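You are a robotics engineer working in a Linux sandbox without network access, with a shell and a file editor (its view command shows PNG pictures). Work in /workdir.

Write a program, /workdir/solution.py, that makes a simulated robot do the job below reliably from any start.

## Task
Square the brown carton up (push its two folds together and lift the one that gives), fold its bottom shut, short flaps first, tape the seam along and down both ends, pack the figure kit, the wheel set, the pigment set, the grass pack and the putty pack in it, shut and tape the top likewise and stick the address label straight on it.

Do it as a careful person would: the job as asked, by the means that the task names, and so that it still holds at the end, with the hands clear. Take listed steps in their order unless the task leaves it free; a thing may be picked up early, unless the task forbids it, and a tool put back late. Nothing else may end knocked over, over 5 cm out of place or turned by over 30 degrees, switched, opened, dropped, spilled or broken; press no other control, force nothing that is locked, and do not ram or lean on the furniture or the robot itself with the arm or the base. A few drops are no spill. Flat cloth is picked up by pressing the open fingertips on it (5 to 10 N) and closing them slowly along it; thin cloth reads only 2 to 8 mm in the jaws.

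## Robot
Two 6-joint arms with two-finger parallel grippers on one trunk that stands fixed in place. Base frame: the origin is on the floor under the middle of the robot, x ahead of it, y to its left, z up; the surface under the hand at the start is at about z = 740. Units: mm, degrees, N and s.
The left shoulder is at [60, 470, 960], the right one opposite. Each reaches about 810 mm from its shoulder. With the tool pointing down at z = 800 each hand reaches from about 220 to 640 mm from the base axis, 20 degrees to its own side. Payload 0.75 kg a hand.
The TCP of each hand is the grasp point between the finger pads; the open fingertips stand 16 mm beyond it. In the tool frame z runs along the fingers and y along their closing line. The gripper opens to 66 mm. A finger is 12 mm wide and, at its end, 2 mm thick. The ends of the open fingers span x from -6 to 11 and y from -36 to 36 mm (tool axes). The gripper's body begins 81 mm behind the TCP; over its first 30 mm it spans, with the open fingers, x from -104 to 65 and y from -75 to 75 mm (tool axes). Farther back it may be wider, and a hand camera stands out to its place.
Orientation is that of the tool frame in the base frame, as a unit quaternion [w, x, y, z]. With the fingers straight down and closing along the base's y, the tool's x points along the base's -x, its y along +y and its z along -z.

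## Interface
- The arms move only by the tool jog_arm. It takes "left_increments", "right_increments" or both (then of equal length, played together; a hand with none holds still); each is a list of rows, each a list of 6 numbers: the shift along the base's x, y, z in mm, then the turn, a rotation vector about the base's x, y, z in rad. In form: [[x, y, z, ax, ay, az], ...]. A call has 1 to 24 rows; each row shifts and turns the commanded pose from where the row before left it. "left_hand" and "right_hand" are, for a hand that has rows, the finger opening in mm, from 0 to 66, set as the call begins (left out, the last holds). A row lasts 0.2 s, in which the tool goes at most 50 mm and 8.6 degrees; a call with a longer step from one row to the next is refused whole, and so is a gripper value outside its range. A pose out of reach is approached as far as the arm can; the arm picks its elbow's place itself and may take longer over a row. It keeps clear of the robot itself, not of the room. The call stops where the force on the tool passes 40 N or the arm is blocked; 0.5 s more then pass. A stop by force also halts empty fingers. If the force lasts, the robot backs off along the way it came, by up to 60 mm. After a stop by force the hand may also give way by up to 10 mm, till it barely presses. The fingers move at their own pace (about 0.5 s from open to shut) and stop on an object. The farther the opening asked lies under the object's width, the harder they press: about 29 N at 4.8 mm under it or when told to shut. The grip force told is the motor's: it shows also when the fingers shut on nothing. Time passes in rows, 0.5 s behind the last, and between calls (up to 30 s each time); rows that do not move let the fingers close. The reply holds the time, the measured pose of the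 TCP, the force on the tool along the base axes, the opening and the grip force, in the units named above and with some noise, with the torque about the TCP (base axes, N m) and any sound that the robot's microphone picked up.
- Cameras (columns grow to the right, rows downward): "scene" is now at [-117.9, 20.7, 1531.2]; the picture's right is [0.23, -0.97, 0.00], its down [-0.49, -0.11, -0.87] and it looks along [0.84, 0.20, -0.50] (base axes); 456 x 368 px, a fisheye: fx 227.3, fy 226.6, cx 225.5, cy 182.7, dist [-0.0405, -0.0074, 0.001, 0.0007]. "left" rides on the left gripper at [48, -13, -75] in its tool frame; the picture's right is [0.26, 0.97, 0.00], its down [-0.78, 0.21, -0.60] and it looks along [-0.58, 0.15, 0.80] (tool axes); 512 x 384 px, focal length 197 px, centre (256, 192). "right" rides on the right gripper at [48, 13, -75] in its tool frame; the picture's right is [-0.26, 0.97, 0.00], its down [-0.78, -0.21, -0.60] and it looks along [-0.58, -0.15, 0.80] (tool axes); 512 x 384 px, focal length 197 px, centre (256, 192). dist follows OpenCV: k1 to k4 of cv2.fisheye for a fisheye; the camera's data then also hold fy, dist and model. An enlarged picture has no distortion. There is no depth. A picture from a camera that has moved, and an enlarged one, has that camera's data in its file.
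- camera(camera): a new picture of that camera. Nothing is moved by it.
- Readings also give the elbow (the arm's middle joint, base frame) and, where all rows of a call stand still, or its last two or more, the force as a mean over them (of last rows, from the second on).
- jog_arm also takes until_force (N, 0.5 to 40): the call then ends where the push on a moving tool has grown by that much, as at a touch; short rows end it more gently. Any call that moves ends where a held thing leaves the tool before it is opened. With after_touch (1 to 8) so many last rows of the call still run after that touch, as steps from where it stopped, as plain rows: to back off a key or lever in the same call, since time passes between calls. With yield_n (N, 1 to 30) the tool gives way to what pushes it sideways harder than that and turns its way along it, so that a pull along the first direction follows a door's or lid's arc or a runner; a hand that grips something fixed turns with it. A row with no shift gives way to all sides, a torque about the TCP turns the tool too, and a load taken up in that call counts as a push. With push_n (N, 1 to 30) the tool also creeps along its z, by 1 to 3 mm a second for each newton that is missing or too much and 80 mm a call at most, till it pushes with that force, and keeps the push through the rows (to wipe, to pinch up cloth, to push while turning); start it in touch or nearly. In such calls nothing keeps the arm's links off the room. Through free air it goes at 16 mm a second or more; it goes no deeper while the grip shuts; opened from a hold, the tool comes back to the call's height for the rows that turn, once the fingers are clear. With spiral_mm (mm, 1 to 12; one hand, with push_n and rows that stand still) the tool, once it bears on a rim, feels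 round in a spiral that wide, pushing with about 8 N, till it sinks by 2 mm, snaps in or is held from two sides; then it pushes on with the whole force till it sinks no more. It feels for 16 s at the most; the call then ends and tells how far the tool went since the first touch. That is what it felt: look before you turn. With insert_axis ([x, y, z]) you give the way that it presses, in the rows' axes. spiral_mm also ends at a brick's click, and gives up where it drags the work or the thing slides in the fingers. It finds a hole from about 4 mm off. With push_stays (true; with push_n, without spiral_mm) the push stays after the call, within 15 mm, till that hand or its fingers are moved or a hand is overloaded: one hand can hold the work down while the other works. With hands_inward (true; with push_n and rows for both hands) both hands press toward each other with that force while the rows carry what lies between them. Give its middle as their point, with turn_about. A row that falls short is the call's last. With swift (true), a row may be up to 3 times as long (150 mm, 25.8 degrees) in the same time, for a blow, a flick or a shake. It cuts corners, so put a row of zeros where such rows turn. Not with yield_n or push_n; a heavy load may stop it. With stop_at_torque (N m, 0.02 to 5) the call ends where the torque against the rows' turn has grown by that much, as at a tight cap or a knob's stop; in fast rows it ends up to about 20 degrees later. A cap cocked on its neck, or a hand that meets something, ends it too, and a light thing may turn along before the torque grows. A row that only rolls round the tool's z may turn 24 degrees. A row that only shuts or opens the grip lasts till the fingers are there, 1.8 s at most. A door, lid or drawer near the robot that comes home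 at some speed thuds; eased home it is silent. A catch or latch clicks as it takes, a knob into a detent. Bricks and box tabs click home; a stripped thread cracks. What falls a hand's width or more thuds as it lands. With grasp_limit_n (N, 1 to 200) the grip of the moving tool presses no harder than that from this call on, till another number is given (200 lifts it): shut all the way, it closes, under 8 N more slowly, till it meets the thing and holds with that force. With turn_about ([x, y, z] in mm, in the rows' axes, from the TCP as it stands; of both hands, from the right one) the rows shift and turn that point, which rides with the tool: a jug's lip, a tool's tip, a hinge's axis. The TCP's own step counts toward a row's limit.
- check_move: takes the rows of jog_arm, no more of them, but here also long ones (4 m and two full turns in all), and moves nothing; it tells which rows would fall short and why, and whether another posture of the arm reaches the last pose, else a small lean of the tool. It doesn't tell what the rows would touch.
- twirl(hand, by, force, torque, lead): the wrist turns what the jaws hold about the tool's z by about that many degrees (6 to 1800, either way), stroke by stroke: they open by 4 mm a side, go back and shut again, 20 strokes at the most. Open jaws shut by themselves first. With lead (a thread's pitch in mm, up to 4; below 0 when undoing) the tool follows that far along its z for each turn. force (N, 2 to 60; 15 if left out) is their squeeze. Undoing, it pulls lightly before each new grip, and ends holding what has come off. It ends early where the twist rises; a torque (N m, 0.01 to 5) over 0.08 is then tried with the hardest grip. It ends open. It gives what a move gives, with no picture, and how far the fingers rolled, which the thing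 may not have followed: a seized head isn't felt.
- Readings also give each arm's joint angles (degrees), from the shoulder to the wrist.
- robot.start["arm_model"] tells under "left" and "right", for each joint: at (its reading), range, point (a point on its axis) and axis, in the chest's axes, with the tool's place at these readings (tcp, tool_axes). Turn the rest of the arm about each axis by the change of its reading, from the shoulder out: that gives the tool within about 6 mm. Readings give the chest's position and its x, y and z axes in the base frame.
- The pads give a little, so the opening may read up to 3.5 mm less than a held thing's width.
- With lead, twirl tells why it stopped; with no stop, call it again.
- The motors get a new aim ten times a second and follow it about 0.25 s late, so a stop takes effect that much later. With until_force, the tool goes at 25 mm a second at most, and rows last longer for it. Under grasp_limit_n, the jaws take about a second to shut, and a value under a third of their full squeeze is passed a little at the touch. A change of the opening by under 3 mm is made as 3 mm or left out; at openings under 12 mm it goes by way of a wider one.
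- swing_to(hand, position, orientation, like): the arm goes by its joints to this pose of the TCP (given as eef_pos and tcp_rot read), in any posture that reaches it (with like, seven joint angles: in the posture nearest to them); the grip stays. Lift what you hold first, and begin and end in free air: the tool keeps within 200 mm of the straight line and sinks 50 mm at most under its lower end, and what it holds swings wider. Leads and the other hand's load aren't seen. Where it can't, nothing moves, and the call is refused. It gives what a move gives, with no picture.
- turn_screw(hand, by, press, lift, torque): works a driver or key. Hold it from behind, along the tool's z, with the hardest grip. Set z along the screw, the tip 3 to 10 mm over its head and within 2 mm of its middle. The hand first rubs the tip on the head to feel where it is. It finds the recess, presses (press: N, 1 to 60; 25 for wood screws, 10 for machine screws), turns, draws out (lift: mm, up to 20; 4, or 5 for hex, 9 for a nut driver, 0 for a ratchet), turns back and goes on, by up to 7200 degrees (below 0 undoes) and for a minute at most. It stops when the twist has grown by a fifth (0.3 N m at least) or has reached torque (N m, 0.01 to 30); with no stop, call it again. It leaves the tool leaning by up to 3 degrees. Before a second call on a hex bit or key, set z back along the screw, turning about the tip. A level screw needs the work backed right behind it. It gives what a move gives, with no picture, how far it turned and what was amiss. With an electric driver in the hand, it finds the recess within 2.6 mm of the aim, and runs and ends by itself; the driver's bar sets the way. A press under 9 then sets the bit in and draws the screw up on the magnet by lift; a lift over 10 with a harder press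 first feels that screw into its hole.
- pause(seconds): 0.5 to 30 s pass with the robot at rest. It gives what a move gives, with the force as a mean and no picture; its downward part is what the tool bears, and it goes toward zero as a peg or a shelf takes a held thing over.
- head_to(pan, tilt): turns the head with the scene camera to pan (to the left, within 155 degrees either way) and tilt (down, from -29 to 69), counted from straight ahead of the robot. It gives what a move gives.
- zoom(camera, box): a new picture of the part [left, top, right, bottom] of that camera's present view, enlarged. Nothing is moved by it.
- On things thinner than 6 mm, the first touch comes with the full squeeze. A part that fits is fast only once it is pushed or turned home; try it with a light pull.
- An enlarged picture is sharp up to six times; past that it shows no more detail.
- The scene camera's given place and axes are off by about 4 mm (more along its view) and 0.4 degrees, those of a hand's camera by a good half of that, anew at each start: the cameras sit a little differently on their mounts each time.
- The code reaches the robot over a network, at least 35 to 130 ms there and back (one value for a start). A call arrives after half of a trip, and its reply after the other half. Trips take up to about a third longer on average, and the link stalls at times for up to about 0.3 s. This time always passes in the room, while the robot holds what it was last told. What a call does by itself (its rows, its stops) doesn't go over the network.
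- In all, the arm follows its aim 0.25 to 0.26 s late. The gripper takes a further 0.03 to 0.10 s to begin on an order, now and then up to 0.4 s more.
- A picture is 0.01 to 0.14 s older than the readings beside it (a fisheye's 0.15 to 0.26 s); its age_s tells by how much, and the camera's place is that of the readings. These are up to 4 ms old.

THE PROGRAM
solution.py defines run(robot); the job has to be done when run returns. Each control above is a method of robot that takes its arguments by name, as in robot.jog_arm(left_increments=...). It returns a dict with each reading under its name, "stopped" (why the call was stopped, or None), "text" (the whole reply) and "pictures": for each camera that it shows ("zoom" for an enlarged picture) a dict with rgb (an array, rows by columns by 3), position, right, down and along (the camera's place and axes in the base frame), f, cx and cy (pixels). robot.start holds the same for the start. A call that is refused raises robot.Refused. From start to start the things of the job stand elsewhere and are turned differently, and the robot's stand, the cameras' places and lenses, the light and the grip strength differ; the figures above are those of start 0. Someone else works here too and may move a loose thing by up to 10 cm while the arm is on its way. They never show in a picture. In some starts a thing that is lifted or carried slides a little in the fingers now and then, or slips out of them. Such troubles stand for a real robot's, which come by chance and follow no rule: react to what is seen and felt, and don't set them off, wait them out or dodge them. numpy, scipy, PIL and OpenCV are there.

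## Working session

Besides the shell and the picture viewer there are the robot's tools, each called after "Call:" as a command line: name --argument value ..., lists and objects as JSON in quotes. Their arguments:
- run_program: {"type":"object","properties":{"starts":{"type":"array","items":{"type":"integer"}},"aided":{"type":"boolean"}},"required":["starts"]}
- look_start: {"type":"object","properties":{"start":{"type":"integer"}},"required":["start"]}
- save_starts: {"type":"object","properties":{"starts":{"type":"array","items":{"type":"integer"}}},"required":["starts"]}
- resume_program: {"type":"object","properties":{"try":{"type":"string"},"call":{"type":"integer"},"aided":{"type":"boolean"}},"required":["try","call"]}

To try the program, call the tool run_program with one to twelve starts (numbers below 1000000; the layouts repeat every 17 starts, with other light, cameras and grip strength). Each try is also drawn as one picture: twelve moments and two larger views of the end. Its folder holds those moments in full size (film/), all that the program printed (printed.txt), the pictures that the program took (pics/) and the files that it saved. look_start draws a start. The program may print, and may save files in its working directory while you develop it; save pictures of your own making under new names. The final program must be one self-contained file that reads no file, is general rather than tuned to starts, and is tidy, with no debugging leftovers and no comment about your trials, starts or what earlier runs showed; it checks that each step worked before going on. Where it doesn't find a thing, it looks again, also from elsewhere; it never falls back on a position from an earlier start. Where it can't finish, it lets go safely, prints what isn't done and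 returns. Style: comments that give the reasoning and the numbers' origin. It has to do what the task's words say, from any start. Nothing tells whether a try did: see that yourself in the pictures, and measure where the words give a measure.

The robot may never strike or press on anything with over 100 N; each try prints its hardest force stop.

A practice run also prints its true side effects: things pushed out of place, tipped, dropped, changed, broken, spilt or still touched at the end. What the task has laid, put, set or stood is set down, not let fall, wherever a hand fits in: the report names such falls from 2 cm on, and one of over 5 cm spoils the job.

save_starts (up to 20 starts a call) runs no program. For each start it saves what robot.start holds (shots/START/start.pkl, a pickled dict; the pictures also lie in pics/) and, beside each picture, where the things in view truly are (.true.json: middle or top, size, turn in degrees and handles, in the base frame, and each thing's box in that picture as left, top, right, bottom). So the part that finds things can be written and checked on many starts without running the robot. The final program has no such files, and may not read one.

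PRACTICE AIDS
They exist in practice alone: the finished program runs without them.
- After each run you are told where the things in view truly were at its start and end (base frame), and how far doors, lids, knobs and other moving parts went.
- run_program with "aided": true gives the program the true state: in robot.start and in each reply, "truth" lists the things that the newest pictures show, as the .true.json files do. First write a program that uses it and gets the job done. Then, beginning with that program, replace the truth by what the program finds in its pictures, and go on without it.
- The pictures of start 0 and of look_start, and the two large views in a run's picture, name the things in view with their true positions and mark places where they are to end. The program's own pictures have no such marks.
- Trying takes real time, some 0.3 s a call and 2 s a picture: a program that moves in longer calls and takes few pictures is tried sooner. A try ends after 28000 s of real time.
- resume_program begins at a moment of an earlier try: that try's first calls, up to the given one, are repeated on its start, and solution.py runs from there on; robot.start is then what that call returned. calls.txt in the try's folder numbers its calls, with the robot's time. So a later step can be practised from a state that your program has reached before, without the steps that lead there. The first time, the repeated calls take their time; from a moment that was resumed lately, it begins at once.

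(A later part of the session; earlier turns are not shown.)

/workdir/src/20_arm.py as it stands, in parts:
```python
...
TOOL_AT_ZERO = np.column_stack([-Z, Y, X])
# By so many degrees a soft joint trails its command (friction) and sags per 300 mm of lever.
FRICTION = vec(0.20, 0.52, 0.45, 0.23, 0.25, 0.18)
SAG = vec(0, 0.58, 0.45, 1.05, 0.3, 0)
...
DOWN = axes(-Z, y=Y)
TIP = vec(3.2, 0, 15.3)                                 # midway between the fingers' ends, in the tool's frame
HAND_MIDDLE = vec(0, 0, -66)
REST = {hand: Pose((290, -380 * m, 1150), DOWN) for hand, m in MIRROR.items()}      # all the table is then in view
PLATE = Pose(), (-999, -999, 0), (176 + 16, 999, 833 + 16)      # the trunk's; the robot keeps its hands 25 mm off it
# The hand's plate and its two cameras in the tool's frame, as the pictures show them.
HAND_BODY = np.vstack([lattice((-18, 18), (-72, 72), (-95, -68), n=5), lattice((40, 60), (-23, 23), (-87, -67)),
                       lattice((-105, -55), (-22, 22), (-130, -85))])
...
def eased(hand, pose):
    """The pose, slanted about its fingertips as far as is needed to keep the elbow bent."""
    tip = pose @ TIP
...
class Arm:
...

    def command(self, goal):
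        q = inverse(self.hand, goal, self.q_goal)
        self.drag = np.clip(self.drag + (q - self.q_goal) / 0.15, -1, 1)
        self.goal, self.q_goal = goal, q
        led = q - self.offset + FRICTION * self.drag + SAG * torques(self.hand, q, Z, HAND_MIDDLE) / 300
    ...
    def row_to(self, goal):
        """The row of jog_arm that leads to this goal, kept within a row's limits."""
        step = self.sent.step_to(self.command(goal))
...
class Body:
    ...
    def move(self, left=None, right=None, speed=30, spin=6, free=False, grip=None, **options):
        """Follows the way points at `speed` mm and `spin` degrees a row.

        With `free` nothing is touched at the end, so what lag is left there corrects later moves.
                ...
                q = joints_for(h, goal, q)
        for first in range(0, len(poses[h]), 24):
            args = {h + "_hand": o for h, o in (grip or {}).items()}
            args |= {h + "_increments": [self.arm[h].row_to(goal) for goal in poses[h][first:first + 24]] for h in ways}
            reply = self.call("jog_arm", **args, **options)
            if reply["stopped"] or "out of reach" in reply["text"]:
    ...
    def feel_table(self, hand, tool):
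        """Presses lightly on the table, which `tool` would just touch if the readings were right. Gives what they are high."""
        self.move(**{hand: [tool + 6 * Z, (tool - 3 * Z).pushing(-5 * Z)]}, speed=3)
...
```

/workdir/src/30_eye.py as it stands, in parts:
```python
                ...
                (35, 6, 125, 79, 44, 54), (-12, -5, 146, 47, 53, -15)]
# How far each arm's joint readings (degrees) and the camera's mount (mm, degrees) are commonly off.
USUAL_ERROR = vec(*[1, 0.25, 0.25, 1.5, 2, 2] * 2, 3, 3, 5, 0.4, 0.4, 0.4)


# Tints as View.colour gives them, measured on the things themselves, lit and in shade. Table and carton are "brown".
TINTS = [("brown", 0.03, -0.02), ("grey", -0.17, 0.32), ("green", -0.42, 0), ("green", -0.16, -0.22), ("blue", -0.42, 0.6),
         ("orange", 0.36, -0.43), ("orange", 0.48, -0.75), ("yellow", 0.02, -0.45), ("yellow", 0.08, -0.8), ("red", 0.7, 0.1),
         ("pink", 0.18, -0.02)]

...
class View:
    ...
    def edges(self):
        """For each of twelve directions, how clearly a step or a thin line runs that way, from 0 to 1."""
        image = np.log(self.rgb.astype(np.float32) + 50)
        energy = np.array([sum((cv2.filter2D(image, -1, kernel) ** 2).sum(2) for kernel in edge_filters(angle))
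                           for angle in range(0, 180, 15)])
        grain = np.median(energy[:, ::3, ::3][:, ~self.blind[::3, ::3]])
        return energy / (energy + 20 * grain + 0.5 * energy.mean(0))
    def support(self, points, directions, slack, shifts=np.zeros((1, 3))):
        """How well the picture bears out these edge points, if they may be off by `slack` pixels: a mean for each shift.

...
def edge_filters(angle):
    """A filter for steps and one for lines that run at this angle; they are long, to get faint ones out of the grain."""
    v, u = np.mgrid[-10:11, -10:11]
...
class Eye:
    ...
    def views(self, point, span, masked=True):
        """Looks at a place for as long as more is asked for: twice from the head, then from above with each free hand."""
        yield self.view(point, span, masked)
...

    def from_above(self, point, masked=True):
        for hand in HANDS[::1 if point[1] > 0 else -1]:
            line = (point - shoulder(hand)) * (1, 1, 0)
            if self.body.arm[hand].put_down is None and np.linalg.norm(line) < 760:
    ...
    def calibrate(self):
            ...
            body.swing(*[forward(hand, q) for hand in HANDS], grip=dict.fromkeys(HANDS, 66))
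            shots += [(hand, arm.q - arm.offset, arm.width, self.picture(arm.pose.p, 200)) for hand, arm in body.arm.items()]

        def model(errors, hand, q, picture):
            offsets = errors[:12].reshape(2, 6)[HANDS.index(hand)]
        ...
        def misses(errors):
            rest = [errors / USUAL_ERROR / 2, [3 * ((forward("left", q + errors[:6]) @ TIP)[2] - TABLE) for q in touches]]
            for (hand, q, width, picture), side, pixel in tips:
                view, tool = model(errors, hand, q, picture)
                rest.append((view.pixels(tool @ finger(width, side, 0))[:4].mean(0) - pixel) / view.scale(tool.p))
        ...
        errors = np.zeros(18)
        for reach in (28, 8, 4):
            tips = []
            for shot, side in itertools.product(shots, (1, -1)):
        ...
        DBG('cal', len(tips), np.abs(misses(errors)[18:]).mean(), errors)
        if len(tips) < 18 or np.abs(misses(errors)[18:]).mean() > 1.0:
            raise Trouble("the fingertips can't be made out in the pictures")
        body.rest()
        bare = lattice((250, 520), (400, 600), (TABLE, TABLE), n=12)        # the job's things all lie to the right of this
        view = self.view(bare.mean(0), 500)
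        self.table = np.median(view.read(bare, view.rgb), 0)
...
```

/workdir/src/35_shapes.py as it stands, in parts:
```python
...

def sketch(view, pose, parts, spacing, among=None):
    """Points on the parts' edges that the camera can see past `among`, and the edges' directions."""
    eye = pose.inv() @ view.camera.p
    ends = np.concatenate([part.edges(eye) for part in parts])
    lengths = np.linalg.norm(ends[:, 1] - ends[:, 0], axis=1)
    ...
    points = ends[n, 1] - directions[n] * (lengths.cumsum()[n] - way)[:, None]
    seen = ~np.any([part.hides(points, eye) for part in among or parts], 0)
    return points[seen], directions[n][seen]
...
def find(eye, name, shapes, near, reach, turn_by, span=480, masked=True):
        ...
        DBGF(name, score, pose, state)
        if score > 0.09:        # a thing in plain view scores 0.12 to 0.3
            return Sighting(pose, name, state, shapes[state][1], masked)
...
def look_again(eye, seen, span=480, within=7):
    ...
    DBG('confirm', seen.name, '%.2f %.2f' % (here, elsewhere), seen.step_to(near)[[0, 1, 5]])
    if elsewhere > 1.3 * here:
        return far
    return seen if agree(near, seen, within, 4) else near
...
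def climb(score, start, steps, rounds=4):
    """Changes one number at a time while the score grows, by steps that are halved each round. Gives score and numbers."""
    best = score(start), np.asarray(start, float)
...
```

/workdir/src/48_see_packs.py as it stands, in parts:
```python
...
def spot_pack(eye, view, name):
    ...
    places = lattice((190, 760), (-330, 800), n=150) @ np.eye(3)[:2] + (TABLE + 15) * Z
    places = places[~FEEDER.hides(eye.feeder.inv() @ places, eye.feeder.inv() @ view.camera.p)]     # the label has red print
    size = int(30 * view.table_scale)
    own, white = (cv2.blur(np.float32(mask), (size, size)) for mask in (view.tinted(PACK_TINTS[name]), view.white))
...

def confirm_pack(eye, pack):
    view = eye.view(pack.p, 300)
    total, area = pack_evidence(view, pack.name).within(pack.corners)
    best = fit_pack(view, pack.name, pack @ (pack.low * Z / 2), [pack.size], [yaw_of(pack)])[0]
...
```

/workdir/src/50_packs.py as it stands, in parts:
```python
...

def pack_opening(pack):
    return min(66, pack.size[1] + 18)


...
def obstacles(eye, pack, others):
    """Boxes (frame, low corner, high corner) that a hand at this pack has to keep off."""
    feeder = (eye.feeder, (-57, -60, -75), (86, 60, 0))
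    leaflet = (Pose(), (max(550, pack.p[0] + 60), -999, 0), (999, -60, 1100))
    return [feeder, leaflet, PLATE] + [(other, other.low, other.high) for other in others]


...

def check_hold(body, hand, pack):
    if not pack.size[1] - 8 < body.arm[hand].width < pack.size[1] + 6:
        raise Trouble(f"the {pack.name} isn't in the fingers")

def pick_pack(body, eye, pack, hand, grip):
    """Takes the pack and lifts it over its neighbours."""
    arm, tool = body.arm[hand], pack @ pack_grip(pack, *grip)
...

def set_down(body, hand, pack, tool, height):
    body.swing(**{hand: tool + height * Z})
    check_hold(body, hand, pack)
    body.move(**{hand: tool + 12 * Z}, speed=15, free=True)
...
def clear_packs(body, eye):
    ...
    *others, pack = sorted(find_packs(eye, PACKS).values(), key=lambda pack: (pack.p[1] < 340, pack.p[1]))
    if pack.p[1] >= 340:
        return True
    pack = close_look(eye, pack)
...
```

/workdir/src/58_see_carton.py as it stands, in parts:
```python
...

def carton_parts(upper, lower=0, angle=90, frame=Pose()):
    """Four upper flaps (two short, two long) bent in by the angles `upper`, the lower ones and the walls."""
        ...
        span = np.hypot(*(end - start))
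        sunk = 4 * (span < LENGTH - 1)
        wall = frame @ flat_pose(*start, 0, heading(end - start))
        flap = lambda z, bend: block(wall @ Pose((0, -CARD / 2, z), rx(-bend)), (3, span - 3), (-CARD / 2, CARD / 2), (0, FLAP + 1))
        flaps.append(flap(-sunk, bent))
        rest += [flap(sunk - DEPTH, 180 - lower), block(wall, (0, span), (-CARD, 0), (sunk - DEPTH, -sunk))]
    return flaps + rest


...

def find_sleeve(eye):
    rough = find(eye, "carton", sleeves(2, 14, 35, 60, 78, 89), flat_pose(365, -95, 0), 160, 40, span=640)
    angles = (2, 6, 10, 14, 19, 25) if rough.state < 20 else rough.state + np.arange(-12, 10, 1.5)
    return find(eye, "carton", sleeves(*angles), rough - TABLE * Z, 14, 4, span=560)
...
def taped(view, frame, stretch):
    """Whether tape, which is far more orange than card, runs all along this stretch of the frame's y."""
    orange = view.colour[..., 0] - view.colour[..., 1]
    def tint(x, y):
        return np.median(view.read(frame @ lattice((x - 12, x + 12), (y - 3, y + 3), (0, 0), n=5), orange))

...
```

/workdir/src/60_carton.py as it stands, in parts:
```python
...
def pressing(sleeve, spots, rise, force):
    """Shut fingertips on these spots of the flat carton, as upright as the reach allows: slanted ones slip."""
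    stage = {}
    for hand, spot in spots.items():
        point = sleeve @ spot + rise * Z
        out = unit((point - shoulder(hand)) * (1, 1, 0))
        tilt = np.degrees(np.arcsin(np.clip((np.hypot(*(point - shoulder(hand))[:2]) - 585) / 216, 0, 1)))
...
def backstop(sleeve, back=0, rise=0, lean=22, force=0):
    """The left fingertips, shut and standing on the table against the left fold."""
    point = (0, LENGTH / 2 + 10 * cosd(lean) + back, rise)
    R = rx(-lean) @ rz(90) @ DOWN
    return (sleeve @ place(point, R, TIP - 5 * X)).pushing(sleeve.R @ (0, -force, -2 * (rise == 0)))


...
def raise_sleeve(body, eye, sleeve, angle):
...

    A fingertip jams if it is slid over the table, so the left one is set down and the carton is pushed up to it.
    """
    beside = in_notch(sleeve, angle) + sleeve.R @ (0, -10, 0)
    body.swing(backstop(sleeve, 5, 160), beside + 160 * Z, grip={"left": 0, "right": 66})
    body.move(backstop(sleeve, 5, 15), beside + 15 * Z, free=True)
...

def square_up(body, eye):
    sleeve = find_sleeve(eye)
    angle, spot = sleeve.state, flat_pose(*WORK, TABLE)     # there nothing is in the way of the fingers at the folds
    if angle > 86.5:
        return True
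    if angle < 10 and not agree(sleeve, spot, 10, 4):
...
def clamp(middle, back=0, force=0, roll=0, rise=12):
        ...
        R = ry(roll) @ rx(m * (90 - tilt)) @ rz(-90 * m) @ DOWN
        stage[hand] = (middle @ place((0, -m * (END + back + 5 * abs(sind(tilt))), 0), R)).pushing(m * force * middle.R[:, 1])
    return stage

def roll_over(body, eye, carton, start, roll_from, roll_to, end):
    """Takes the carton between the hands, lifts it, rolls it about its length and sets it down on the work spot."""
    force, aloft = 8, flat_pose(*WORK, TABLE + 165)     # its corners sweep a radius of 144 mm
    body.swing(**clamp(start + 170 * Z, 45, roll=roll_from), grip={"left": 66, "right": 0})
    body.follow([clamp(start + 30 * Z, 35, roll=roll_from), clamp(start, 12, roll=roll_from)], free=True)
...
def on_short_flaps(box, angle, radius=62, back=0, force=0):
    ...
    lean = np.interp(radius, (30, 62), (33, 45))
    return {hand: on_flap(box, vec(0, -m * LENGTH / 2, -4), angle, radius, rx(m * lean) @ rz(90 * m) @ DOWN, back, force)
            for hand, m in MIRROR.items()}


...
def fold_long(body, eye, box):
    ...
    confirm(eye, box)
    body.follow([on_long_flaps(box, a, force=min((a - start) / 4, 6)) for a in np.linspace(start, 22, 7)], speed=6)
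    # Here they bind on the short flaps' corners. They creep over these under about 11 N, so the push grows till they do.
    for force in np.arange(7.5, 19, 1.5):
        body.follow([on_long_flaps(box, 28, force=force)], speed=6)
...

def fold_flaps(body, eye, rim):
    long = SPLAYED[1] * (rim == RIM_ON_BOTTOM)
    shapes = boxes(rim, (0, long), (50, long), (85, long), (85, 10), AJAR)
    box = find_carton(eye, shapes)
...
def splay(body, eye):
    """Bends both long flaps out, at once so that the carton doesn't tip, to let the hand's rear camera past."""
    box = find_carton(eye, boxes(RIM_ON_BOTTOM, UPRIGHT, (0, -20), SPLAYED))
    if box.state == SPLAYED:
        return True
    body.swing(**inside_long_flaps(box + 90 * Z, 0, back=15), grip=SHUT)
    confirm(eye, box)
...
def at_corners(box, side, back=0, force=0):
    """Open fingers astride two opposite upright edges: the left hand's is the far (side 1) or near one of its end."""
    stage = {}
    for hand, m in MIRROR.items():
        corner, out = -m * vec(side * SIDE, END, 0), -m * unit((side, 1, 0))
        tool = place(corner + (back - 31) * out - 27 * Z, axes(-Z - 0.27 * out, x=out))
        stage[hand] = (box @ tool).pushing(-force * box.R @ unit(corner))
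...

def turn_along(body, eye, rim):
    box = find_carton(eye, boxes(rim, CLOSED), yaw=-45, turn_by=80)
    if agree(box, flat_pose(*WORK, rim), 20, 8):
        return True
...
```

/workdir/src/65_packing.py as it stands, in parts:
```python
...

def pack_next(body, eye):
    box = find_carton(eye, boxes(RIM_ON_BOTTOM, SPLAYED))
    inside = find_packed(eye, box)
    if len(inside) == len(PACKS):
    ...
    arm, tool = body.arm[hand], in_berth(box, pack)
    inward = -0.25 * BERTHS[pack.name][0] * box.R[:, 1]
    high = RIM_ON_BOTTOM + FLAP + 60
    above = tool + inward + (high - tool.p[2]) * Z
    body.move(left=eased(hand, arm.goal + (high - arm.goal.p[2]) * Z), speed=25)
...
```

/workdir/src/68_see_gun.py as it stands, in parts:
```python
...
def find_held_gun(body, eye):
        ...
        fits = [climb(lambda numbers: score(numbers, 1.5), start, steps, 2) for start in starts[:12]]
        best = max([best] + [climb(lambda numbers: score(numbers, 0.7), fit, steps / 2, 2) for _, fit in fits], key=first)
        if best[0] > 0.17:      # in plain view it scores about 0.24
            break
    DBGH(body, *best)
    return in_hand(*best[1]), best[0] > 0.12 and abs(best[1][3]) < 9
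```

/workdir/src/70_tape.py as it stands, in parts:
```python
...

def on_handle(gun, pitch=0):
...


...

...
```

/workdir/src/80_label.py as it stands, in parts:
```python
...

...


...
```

```bash
cd /workdir; ./G 098 'see|tape|TROUBLE|DONE|GAVE' | cut -c1-130
cat > final.py <<'E'
#!/usr/bin/env python3
"""builds the clean solution.py from src"""
import glob,re,ast
parts=[]
for f in sorted(glob.glob('src/*.py')):
    parts.append(''.join(l for l in open(f) if not re.match(r'\s*DBG\w*\(',l)).strip('\n')+'\n')
src=open('header.txt').read()+'\n\n'.join(parts)
assert 'DBG' not in src and 'truth' not in src
open('solution.py','w').write(src)
tree=ast.parse(src)
loads={n.id for n in ast.walk(tree) if isinstance(n,ast.Name) and isinstance(n.ctx,ast.Load)}|{n.attr for n in ast.walk(tree) if isinstance(n,ast.Attribute) and isinstance(n.ctx,ast.Load)}
for n in ast.walk(tree):
    if isinstance(n,(ast.FunctionDef,ast.ClassDef)) and n.name not in loads and not n.name.startswith('__') and n.name!='run': print('unused def',n.name)
    if isinstance(n,ast.Attribute) and isinstance(n.ctx,ast.Store) and n.attr not in loads: print('unused attr',n.attr)
    if isinstance(n,ast.FunctionDef):
        L={m.id for m in ast.walk(n) if isinstance(m,ast.Name) and isinstance(m.ctx,ast.Load)}
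        for m in ast.walk(n):
            if isinstance(m,ast.Name) and isinstance(m.ctx,ast.Store) and m.id not in L and m.id!='_': print('unused local',n.name,m.id)
            if isinstance(m,ast.arg) and m.arg not in L and m.arg!='self': print('unused arg',n.name,m.arg)
for n in tree.body:
    if isinstance(n,ast.Assign):
        for m in ast.walk(n):
            if isinstance(m,ast.Name) and isinstance(m.ctx,ast.Store) and m.id not in loads and m.id!='_': print('unused global',m.id)
print(len(src.split('\n')),'lines; over 120:',sum(len(l)>120 for l in src.split('\n')),'max',max(map(len,src.split('\n'))))
E
cat > header.txt <<'E'
"""Makes up a flat carton, packs five packs in it, tapes it shut and labels it, with two soft-jointed arms.

The readings of these arms are off by up to a centimetre, so hands and head camera are first calibrated against each
other. Things are then found by matching their edges or colours to enlarged pictures. Each step of the job begins by
looking, does one piece of work and is repeated till it sees that work done; so a slip or a thing that was moved only
costs another round.

Units are mm, degrees, N and s, in the robot's base frame: x ahead, y to the left, z up.
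"""
E
python3 final.py; awk 'length>120{print FILENAME":"FNR": "length}' src/*.py | tr '\n' ' '
```

```text
== 098_start8
279 see carton 0.27 (87, 53) [330. 25. 907.] 2.4 err [-1.8 2.3] 0.4 bB=53.1 fB=53.2 lB=87.3 lw=89.8 rB=87.3
280 tape [0 -13 -13 -13 -9 -13 -14 -11 -6 -15 -18 -16 -13 -20 -21]
282 see tape gun 0.18 flat [352. -334. 769.] -12.1 err [-3.4 6. 0. ] 1.9 tilt 0
286 confirm tape gun 0.11 0.11 [0. 1.1 0.1]
336 see carton 0.24 (90, 90) [329. 29. 907.] 2.5 err [-1.6 2.1] 0.5 bB=90.3 fB=90.3 lB=90.0 lw=90.0 rB=90.0
337 tape [45 45 44 44 44 44 44 44 45 46 46 47 48 48 49]
341 tape [59 55 55 57 59 63 66]
341 CK s05_tape_right_half t=792
341 ALL DONE
unused arg calibrate body
1818 lines; over 120: 20 max 132
src/20_arm.py:226: 127 src/30_eye.py:13: 123 src/30_eye.py:14: 126 src/30_eye.py:89: 121 src/30_eye.py:104: 121 src/30_eye.py:171: 122 src/30_eye.py:195: 125 src/30_eye.py:202: 122 src/30_eye.py:228: 123 src/35_shapes.py:123: 123 src/48_see_packs.py:46: 125 src/58_see_carton.py:24: 132 src/60_carton.py:127: 126 src/60_carton.py:177: 121 src/60_carton.py:214: 121 src/68_see_gun.py:51: 122 src/70_tape.py:58: 123 src/70_tape.py:82: 125 src/80_label.py:17: 121 src/90_run.py:45: 121 
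```

```bash
cd /workdir; grep -H -E "held 0\.(0|1[0-7])" runs/09*/log.txt runs/087*/log.txt | cut -c1-140; python3 final.py >/dev/null; cp solution.py v/before.py; python3 - <<'E'
exec(open('ed.py').read())
sub('20_arm.py',
('''# By so many degrees a soft joint trails its command (friction) and sags per 300 mm of lever.
''','''# Measured as the gap between command and reading: by so many degrees a soft joint trails its command (friction) and
# sags per 300 mm of lever, and so stiffly it resists a push. There is no force sensor, so pushes are dosed by these.
'''),
('''TIP = vec(3.2, 0, 15.3)                                 # midway between the fingers' ends, in the tool's frame
HAND_MIDDLE = vec(0, 0, -66)
REST = {hand: Pose((290, -380 * m, 1150), DOWN) for hand, m in MIRROR.items()}      # all the table is then in view
PLATE = Pose(), (-999, -999, 0), (176 + 16, 999, 833 + 16)      # the trunk's; the robot keeps its hands 25 mm off it
''','''TIP = vec(3.2, 0, 15.3)                                 # midway between the fingers' ends, in the tool's frame
HAND_MIDDLE = vec(0, 0, -66)                            # where the hand's weight acts
REST = {hand: Pose((290, -380 * m, 1150), DOWN) for hand, m in MIRROR.items()}      # all the table is then in view
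# The trunk's plate reaches to x = 176 and z = 833. The robot stops a hand that comes much nearer than this box.
PLATE = Pose(), (-999, -999, 0), (176 + 16, 999, 833 + 16)
'''),
('''    """The pose, slanted about its fingertips as far as is needed to keep the elbow bent."""''',
 '''    """The pose, slanted about its fingertips till the wrist is within 592 of the 606 mm that the arm can span."""'''),
('''    def command(self, goal):
''','''    def command(self, goal):
        """The pose to ask for, so that the tool comes to this goal and pushes there as told."""
'''),
('''        self.drag = np.clip(self.drag + (q - self.q_goal) / 0.15, -1, 1)
''','''        self.drag = np.clip(self.drag + (q - self.q_goal) / 0.15, -1, 1)    # friction is full after 0.15 degrees
'''),
('kept within a row\'s limits."""','kept just under a row\'s 50 mm and 8.6 degrees."""'),
('''"""Follows the way points at `speed` mm and `spin` degrees a row.
''','''"""Follows the way points at `speed` mm, `spin` degrees and 3 N a row, in calls of 24 rows.
'''),
('''        """Presses lightly on the table, which `tool` would just touch if the readings were right. Gives what they are high."""''',
 '''        """Presses lightly on the table, which `tool` should just touch. Gives by how much the readings are too high."""'''),
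('''            args |= {h + "_increments": [self.arm[h].row_to(goal) for goal in poses[h][first:first + 24]] for h in ways}
''','''            args |= {h + "_increments": [self.arm[h].row_to(goal) for goal in poses[h][begin:begin + 24]] for h in ways}
'''),('for first in range(0, len(poses[h]), 24)','for begin in range(0, len(poses[h]), 24)'))
sub('30_eye.py',
('''# How far each arm's joint readings (degrees) and the camera's mount (mm, degrees) are commonly off.
USUAL_ERROR = vec(*[1, 0.25, 0.25, 1.5, 2, 2] * 2, 3, 3, 5, 0.4, 0.4, 0.4)


''','''# How far each arm's joint readings (degrees) and the camera's mount (mm, degrees) are commonly off. They add up to
# what the robot's data give: 2 to 6 degrees at the hands, 4 mm and 0.4 degrees at the camera.
USUAL_ERROR = vec(*[1, 0.25, 0.25, 1.5, 2, 2] * 2, 3, 3, 5, 0.4, 0.4, 0.4)
'''),
('''TINTS = [("brown", 0.03, -0.02), ("grey", -0.17, 0.32), ("green", -0.42, 0), ("green", -0.16, -0.22), ("blue", -0.42, 0.6),
         ("orange", 0.36, -0.43), ("orange", 0.48, -0.75), ("yellow", 0.02, -0.45), ("yellow", 0.08, -0.8), ("red", 0.7, 0.1),
         ("pink", 0.18, -0.02)]''','''# "Pink" is what red and orange blur into beside white print.
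TINTS = [("brown", 0.03, -0.02), ("grey", -0.17, 0.32), ("green", -0.42, 0), ("green", -0.16, -0.22),
         ("blue", -0.42, 0.6), ("orange", 0.36, -0.43), ("orange", 0.48, -0.75), ("yellow", 0.02, -0.45),
         ("yellow", 0.08, -0.8), ("red", 0.7, 0.1), ("pink", 0.18, -0.02)]'''),
('''        """For each of twelve directions, how clearly a step or a thin line runs that way, from 0 to 1."""
''','''        """For each of twelve directions, how clearly a step or a thin line runs that way, from 0 to 1.

        An edge has to stand out both from the picture's grain and from the other directions at its place.
        """
'''),
('"""How well the picture bears out these edge points, if they may be off by `slack` pixels: a mean for each shift.','"""How well the picture bears out these edge points, give or take `slack` pixels: a mean for each shift.'),
('"""A filter for steps and one for lines that run at this angle; they are long, to get faint ones out of the grain."""','"""Filters for steps and for lines that run at this angle; they are long, to get faint ones out of the grain."""'),
('"""Looks at a place for as long as more is asked for: twice from the head, then from above with each free hand."""','"""Looks at a place while more is asked for: twice from the head, then from above with each free hand."""'),
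('''    def from_above(self, point, masked=True):
''','''    def from_above(self, point, masked=True):
        """A hand's camera looks ahead of the fingers, so the hand stops 150 mm short of the place, 320 mm over it."""
'''),
('''            shots += [(hand, arm.q - arm.offset, arm.width, self.picture(arm.pose.p, 200)) for hand, arm in body.arm.items()]
''','''            shots += [(hand, arm.q - arm.offset, arm.width, self.picture(arm.pose.p, 200))
                      for hand, arm in body.arm.items()]
'''),
('''            rest = [errors / USUAL_ERROR / 2, [3 * ((forward("left", q + errors[:6]) @ TIP)[2] - TABLE) for q in touches]]
''','''            rest = [errors / USUAL_ERROR / 2,
                    [3 * ((forward("left", q + errors[:6]) @ TIP)[2] - TABLE) for q in touches]]
'''),
('''        for reach in (28, 8, 4):
''','''        for reach in (28, 8, 4):        # mm: 6 degrees at the wrist are 22 mm at the tips
'''),
('''        if len(tips) < 18 or np.abs(misses(errors)[18:]).mean() > 1.0:
''','''        if len(tips) < 18 or np.abs(misses(errors)[18:]).mean() > 1.0:      # of 32 tips; a good fit leaves 0.5 mm
'''),
('''        bare = lattice((250, 520), (400, 600), (TABLE, TABLE), n=12)        # the job's things all lie to the right of this
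''','''        bare = lattice((250, 520), (400, 600), (TABLE, TABLE), n=12)        # the job's things lie to the right of this
'''))
sub('35_shapes.py',
('''def sketch(view, pose, parts, spacing, among=None):
    """Points on the parts' edges that the camera can see past `among`, and the edges' directions."""''','''def sketch(view, pose, parts, spacing):
    """Points on the parts' edges that the camera can see, and the edges' directions."""'''),('in among or parts]','in parts]'),
('''    """Changes one number at a time while the score grows, by steps that are halved each round. Gives score and numbers."""''','''    """Changes one number at a time while the score grows, halving the steps each round. Gives score and numbers."""'''),
('# a thing in plain view scores 0.12 to 0.3','# a thing in plain view scores 0.1 to 0.3, a chance match 0.07 at most'),
('''    if elsewhere > 1.3 * here:
''','''    if elsewhere > 1.3 * here:      # both searches score the same within a tenth unless it has been moved
'''))
sub('48_see_packs.py',
('''    places = places[~FEEDER.hides(eye.feeder.inv() @ places, eye.feeder.inv() @ view.camera.p)]     # the label has red print
''','''    # The label has red print on white too, so its feeder is left out.
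    places = places[~FEEDER.hides(eye.feeder.inv() @ places, eye.feeder.inv() @ view.camera.p)]
'''),
('''def confirm_pack(eye, pack):
''','''def confirm_pack(eye, pack):
    """A pack that lies a fifth of its width off leaves less than 0.7 of the best fit's score at its old place."""
'''))
sub('50_packs.py',
('''def pack_opening(pack):
''','''def pack_opening(pack):
    """9 mm a side take up what the sighting and the arm are off by, and leave the neighbours alone."""
'''),
('''    """Boxes (frame, low corner, high corner) that a hand at this pack has to keep off."""
''','''    """Boxes (frame, low corner, high corner) that a hand at this pack has to keep off.

    The leaflet stands at the back, right of the feeder; all of that corner is left alone.
    """
'''),
('''def check_hold(body, hand, pack):
''','''def check_hold(body, hand, pack):
    """The pads give by up to 3.5 mm, and the pack's size is known to 2 mm or so."""
'''),
('''def set_down(body, hand, pack, tool, height):
''','''def set_down(body, hand, pack, tool, height):
    """Comes in at this height, stands the pack on the table and only then lets go."""
'''),
('''    """Takes the pack and lifts it over its neighbours."""''','''    """Takes the pack and lifts it by 52 mm, over the tallest of its neighbours."""'''),
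('''    if pack.p[1] >= 340:
''','''    if pack.p[1] >= 340:        # the carton and the left hand at its end reach to about y = 300
'''))
sub('58_see_carton.py',
('''        flap = lambda z, bend: block(wall @ Pose((0, -CARD / 2, z), rx(-bend)), (3, span - 3), (-CARD / 2, CARD / 2), (0, FLAP + 1))
        flaps.append(flap(-sunk, bent))
        rest += [flap(sunk - DEPTH, 180 - lower), block(wall, (0, span), (-CARD, 0), (sunk - DEPTH, -sunk))]
    return flaps + rest
''','''        flaps.append(flap(wall, span, -sunk, bent))
        rest += [flap(wall, span, sunk - DEPTH, 180 - lower), block(wall, (0, span), (-CARD, 0), (sunk - DEPTH, -sunk))]
    return flaps + rest
'''),
('''def carton_parts(upper''','''def flap(wall, span, z, bend):
    """The slots between the flaps take 3 mm off each side."""
    return block(wall @ Pose((0, -CARD / 2, z), rx(-bend)), (3, span - 3), (-CARD / 2, CARD / 2), (0, FLAP + 1))


def carton_parts(upper'''),
('''        sunk = 4 * (span < LENGTH - 1)
''','''        sunk = 4 * (span < LENGTH - 1)      # the short flaps' creases lie lower, so that they go under the long ones
'''),
('''def find_sleeve(eye):
''','''def find_sleeve(eye):
    """Searches the middle of the table for the lying carton, then measures how far it stands open."""
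'''),
('''    orange = view.colour[..., 0] - view.colour[..., 1]
    def tint''','''    orange = view.colour[..., 0] - view.colour[..., 1]

    def tint'''),
('''    """Whether tape, which is far more orange than card, runs all along this stretch of the frame's y."""''',
 '''    """Whether tape runs all along this stretch of the frame's y. It is 48 mm wide and far more orange than card."""'''))
sub('60_carton.py',
('''    """Shut fingertips on these spots of the flat carton, as upright as the reach allows: slanted ones slip."""
''','''    """Shut fingertips on these spots of the flat carton, as upright as the reach allows: slanted ones slip.

    The wrist gets 585 mm out from the shoulder; the 216 mm from there to the tips have to lean for the rest.
    """
'''),
('''    """The left fingertips, shut and standing on the table against the left fold."""
''','''    """The left fingertips, shut and standing on the table against the left fold.

    They lean out by 22 degrees, the taper of a finger, to leave the rising wall room.
    """
'''),
('''    A fingertip jams if it is slid over the table, so the left one is set down and the carton is pushed up to it.
    """''','''    A fingertip jams if it is slid over the table, so the left one is set down and the carton is pushed up to it.
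    The squeeze is 12 N while the creases resist most and eases off as the walls rise. A hand that is 9 mm off its
    way has lost the fold, since a push only bends the arm by a few millimetres.
    """'''),
('''def square_up(body, eye):
''','''def square_up(body, eye):
    """By what is seen: drags the flat carton to the work spot, raises it, or bends it again if it has sagged."""
'''),
('''    if angle > 86.5:
''','''    if angle > 86.5:        # shutting the flaps takes out the rest
'''),
('''        stage[hand] = (middle @ place((0, -m * (END + back + 5 * abs(sind(tilt))), 0), R)).pushing(m * force * middle.R[:, 1])
''','''        point = (0, -m * (END + back + 5 * abs(sind(tilt))), 0)     # a tip is 10 mm wide and touches with its corner
        stage[hand] = (middle @ place(point, R)).pushing(m * force * middle.R[:, 1])
'''),
('''    force, aloft = 8, flat_pose(*WORK, TABLE + 165)     # its corners sweep a radius of 144 mm
''','''    force = 8                                   # N: carries the empty carton and doesn't skew it
    aloft = flat_pose(*WORK, TABLE + 165)       # its corners sweep a radius of 144 mm
'''),
('''    return {hand: on_flap(box, vec(0, -m * LENGTH / 2, -4), angle, radius, rx(m * lean) @ rz(90 * m) @ DOWN, back, force)
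''','''    return {hand: on_flap(box, vec(0, -m * LENGTH / 2, -4), angle, radius, rx(m * lean) @ rz(90 * m) @ DOWN,
                          back, force)
'''),
('''    body.follow([on_long_flaps(box, a, force=min((a - start) / 4, 6)) for a in np.linspace(start, 22, 7)], speed=6)
    # Here they bind on the short flaps' corners. They creep over these under about 11 N, so the push grows till they do.
''','''    body.follow([on_long_flaps(box, a, force=min((a - start) / 4, 6)) for a in np.linspace(start, 22, 7)], speed=6)
    # Here they bind on the short flaps' corners. They creep past under about 11 N, so the push grows till they do.
'''),
('''def fold_flaps(body, eye, rim):
''','''def fold_flaps(body, eye, rim):
    """Short flaps first. Unless these lie at 80 degrees or more, the long ones would lock on them."""
'''),
('''    """Bends both long flaps out, at once so that the carton doesn't tip, to let the hand's rear camera past."""
''','''    """Bends both long flaps out, at once so that the carton doesn't tip, to let the hand's rear camera past.

    A crease keeps about half of its bend, so 80 degrees leave the 42 that are needed.
    """
'''),
('''    """Open fingers astride two opposite upright edges: the left hand's is the far (side 1) or near one of its end."""
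''','''    """Open fingers astride two opposite upright edges: the left hand's is the far (side 1) or near one of its end.

    Tips 66 mm apart meet both walls when their middle is 31 mm inside the corner.
    """
'''),
('''def turn_along(body, eye, rim):
''','''def turn_along(body, eye, rim):
    """The second quarter, by the other two corners."""
'''))
sub('65_packing.py',
('''def pack_next(body, eye):
''','''def pack_next(body, eye):
    """Packs the first one of the list that isn't seen in the carton. The left hand does it, from its side."""
'''),
('''    inward = -0.25 * BERTHS[pack.name][0] * box.R[:, 1]
    high = RIM_ON_BOTTOM + FLAP + 60
''','''    inward = -0.25 * BERTHS[pack.name][0] * box.R[:, 1]     # on the way in it keeps off the short flaps
    high = RIM_ON_BOTTOM + FLAP + 60                        # a pack hangs 30 mm at most under the TCP
'''))
sub('68_see_gun.py',
('''        best = max([best] + [climb(lambda numbers: score(numbers, 0.7), fit, steps / 2, 2) for _, fit in fits], key=first)
''','''        fits = [climb(lambda numbers: score(numbers, 0.7), fit, steps / 2, 2) for _, fit in fits]
        best = max([best] + fits, key=first)
'''),
('''    return in_hand(*best[1]), best[0] > 0.12 and abs(best[1][3]) < 9
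''','''    return in_hand(*best[1]), best[0] > 0.12 and abs(best[1][3]) < 9        # a third of the handle's 27 mm
'''))
sub('70_tape.py',
('''def on_handle(gun, pitch=0):
''','''def on_handle(gun, pitch=0):
    """Held here, the gun hangs with its tail against the fingers, which lets it bear on the tape."""
'''),
('''    body.move(right=[eased("right", on_handle(gun) + level @ way) for way in ((20, 0, 112), (80, 0, 212), (100, 30, 312))],
              speed=15)
''','''    lift = (20, 0, 112), (80, 0, 212), (100, 30, 312)       # an arc about the roller's end, so that it doesn't drag
    body.move(right=[eased("right", on_handle(gun) + level @ way) for way in lift], speed=15)
'''),
('''        return place(gun @ (GUN_FOOT + 11 * X) + rise * Z, tool.R, vec(-radius * cosd(angle), foot[1], radius * sind(angle)))
''','''        spot = gun @ (GUN_FOOT + 11 * X) + rise * Z     # the foot slides back by 11 mm as the handle comes down
        return place(spot, tool.R, vec(-radius * cosd(angle), foot[1], radius * sind(angle)))
'''),
('''    """From just left of the middle along the seam to its right end. The tape only takes where the seam is shut."""
''','''    """From just left of the middle along the seam to its right end.

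    The tape only takes where the seam is shut and the roller presses with over 4 N, so the left hand holds the flaps
    down and the gun bears with 10 N. Leaning by 39 degrees, it has its blade clear of the card.
    """
'''),
('''    """On round the edge and two thirds down the wall, as the leaflet shows it; there the tape is cut."""
''','''    """On round the edge and two thirds down the wall, as the leaflet shows it; there the tape is cut.

    On the wall the gun has to lean by over 52 degrees to keep its blade off; more than 10 N would tip the carton.
    """
'''))
sub('80_label.py',
('''    """A label may stick at its first touch, so how it sits in the fingers is seen while it hangs. It bends in thirds."""
''','''    """A label may stick at its first touch, so how it sits in the fingers is seen while it hangs.

    It is matched as three flat thirds, hinged to each other.
    """
'''),
('''    if total < 0.5 * cover(numbers)[1]:
''','''    if total < 0.5 * cover(numbers)[1]:     # a label fills nine tenths of its outline or more
'''),
('''def on_right_wall(box, back=0):
''','''def on_right_wall(box, back=0):
    """Open fingertips halfway down the wall: two points keep the carton straight, and that low they don't tip it."""
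'''),
('''    """One finger over the label's near end and one under it; the hand's rear camera is on the right."""
''','''    """One finger over the label's near end and one under it, 13 mm in; that end juts 35 mm out over the feeder.

    The hand slopes by 22 degrees, the taper of a finger, and has its rear camera on the right.
    """
'''),
('''def stick_label(body, eye):
''','''def stick_label(body, eye):
    """The right hand lays the label on, the left pins it down while the right lets go, then presses it all along."""
'''))
sub('90_run.py',
('''def calibrate(body, eye):
    return''','''def calibrate(_, eye):
    return'''),
('''def shutting(side, rim):
    return [(f"fold the {side} flaps", 5, fold_flaps, rim), (f"tape half of the {side} seam", 10, tape_right_half, rim),
            ("turn the carton across", 4, turn_across, rim), ("turn it on", 4, turn_along, rim),
            (f"tape the rest of the {side} seam", 10, tape_right_half, rim)]


PLAN = [("calibrate the hands", 2, calibrate), ("clear the work spot", 16, clear_packs),
        ("square the carton up", 12, square_up), ("stand it up", 4, stand_up), *shutting("bottom", RIM_ON_FLAPS),
        ("turn it over", 4, turn_over), ("open its top wide", 4, splay), ("pack the five packs", 14, pack_next),
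        *shutting("top", RIM_ON_BOTTOM), ("push the carton aside", 4, make_room), ("stick the label on", 4, stick_label)]
''','''def shutting(side, rim):
    return [(f"fold the {side} flaps", 5, fold_flaps, rim),
            (f"tape half of the {side} seam", 10, tape_right_half, rim),
            ("turn the carton across", 4, turn_across, rim),
            ("turn it on", 4, turn_along, rim),
            (f"tape the rest of the {side} seam", 10, tape_right_half, rim)]


# What to do, the most rounds for it (at least twice what it takes without mishap), and the step that does it.
PLAN = [("calibrate the hands", 2, calibrate),
        ("clear the work spot", 16, clear_packs),
        ("square the carton up", 12, square_up),
        ("stand it up", 4, stand_up),
        *shutting("bottom", RIM_ON_FLAPS),
        ("turn it over", 4, turn_over),
        ("open its top wide", 4, splay),
        ("pack the five packs", 14, pack_next),
        *shutting("top", RIM_ON_BOTTOM),
        ("push the carton aside", 4, make_room),
        ("stick the label on", 4, stick_label)]
'''))
E
python3 final.py; cat > astdiff.py <<'E'
import ast,sys,difflib
def norm(f):
    t=ast.parse(open(f).read())
    for n in ast.walk(t):
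        if isinstance(n,(ast.FunctionDef,ast.ClassDef,ast.Module)) and ast.get_docstring(n): n.body=n.body[1:]
    return ast.unparse(t).split('\n')
for l in difflib.unified_diff(norm(sys.argv[1]),norm(sys.argv[2]),n=0,lineterm=''):
    if l[0] in '+-': print(l[:170])
E
python3 astdiff.py v/before.py solution.py;  awk 'length>120{print FILENAME":"FNR": "length}' src/*.py
```

```text
runs/087_start1/log.txt:326    held 0.08 [-13.   -6.5   1.    0.   -0.5] [ 8.   6.  12.7]
runs/087_start1/log.txt:327    held 0.11 [-12.2  -4.5   0.5  -9.    0.2] [12.1  5.8  7.6]
runs/087_start1/log.txt:332    held 0.11 [-10.   -3.    0.  -18.5   0.8] [12.7  6.9  4.3]
runs/087_start1/log.txt:333    held 0.11 [-12.   -6.    1.2 -10.5   0.2] [10.5 11.4  8.2]
unused arg calibrate _
1890 lines; over 120: 0 max 120
--- 
+++ 
-        for first in range(0, len(poses[h]), 24):
+        for begin in range(0, len(poses[h]), 24):
-            args |= {h + '_increments': [self.arm[h].row_to(goal) for goal in poses[h][first:first + 24]] for h in ways}
+            args |= {h + '_increments': [self.arm[h].row_to(goal) for goal in poses[h][begin:begin + 24]] for h in ways}
-def sketch(view, pose, parts, spacing, among=None):
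+def sketch(view, pose, parts, spacing):
-    seen = ~np.any([part.hides(points, eye) for part in among or parts], 0)
+    seen = ~np.any([part.hides(points, eye) for part in parts], 0)
+def flap(wall, span, z, bend):
+    return block(wall @ Pose((0, -CARD / 2, z), rx(-bend)), (3, span - 3), (-CARD / 2, CARD / 2), (0, FLAP + 1))
+
-        flap = lambda z, bend: block(wall @ Pose((0, -CARD / 2, z), rx(-bend)), (3, span - 3), (-CARD / 2, CARD / 2), (0, FLAP + 1))
-        flaps.append(flap(-sunk, bent))
-        rest += [flap(sunk - DEPTH, 180 - lower), block(wall, (0, span), (-CARD, 0), (sunk - DEPTH, -sunk))]
+        flaps.append(flap(wall, span, -sunk, bent))
+        rest += [flap(wall, span, sunk - DEPTH, 180 - lower), block(wall, (0, span), (-CARD, 0), (sunk - DEPTH, -sunk))]
-        stage[hand] = (middle @ place((0, -m * (END + back + 5 * abs(sind(tilt))), 0), R)).pushing(m * force * middle.R[:, 1])
+        point = (0, -m * (END + back + 5 * abs(sind(tilt))), 0)
+        stage[hand] = (middle @ place(point, R)).pushing(m * force * middle.R[:, 1])
-    force, aloft = (8, flat_pose(*WORK, TABLE + 165))
+    force = 8
+    aloft = flat_pose(*WORK, TABLE + 165)
-        best = max([best] + [climb(lambda numbers: score(numbers, 0.7), fit, steps / 2, 2) for _, fit in fits], key=first)
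+        fits = [climb(lambda numbers: score(numbers, 0.7), fit, steps / 2, 2) for _, fit in fits]
+        best = max([best] + fits, key=first)
-    body.move(right=[eased('right', on_handle(gun) + level @ way) for way in ((20, 0, 112), (80, 0, 212), (100, 30, 312))], speed=15)
+    lift = ((20, 0, 112), (80, 0, 212), (100, 30, 312))
+    body.move(right=[eased('right', on_handle(gun) + level @ way) for way in lift], speed=15)
-        return place(gun @ (GUN_FOOT + 11 * X) + rise * Z, tool.R, vec(-radius * cosd(angle), foot[1], radius * sind(angle)))
+        spot = gun @ (GUN_FOOT + 11 * X) + rise * Z
+        return place(spot, tool.R, vec(-radius * cosd(angle), foot[1], radius * sind(angle)))
-def calibrate(body, eye):
+def calibrate(_, eye):
```

```bash
cd /workdir; python3 - <<'E'
exec(open('ed.py').read())
sub('65_packing.py',('a pack hangs 30 mm at most under the TCP','a pack hangs 36 mm at most under the TCP'))
sub('70_tape.py',('# the foot slides back by 11 mm as the handle comes down','# the gun ends 11 mm back from where its foot is set'))
sub('60_carton.py',('22 degrees, the taper of a finger, to leave','22 degrees, a little more than a finger tapers, to leave'))
sub('50_packs.py',('# the carton and the left hand at its end reach to about y = 300','# then all are among the waiting places, which begin at y = 370'))
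sub('90_run.py',('''        except Trouble as trouble:
            DBGT''','''        except (Trouble, ValueError, cv2.error) as trouble:     # a fit to a picture that shows nothing may also fail
            DBGT'''),('''def calibrate(_, eye):
    return eye.calibrate()
''','''def calibrate(_body, eye):
    return eye.calibrate()
'''))
E
python3 final.py; tail -62 solution.py | head -36; grep -n -i -E "trial|start [0-9]|earlier|run [0-9]|debug|print\(|open\(" solution.py
```

```text
unused arg calibrate _body
1890 lines; over 120: 0 max 120
    for hand, arm in body.arm.items():
        put_down, arm.put_down = arm.put_down, None
        with suppress(Trouble):
            if put_down and arm.width > 14:
                put_down()
        arm.unload()
        with suppress(Trouble):
            body.release(hand, min(66, arm.width + 12))
    for _ in range(3):
        with suppress(Trouble):
            return body.leave()


def see_through(body, eye, rounds, step, *args):
    """Repeats a step, which begins by looking and says True once it sees its work done."""
    reason = "it doesn't stay so"
    for _ in range(rounds):
        try:
            if step(body, eye, *args):
                return
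        except (Trouble, ValueError, cv2.error) as trouble:     # a fit to a picture that shows nothing may also fail
            reason = trouble
            withdraw(body)
    raise Trouble(reason)


def calibrate(_body, eye):
    return eye.calibrate()


def shutting(side, rim):
    return [(f"fold the {side} flaps", 5, fold_flaps, rim),
            (f"tape half of the {side} seam", 10, tape_right_half, rim),
            ("turn the carton across", 4, turn_across, rim),
            ("turn it on", 4, turn_along, rim),
            (f"tape the rest of the {side} seam", 10, tape_right_half, rim)]
1887:            print(f"Stopped, because {trouble}. Not done: " + "; ".join(task for task, *_ in PLAN[n:]) + ".")
1889:    print("The carton is packed, taped and labelled.")
```

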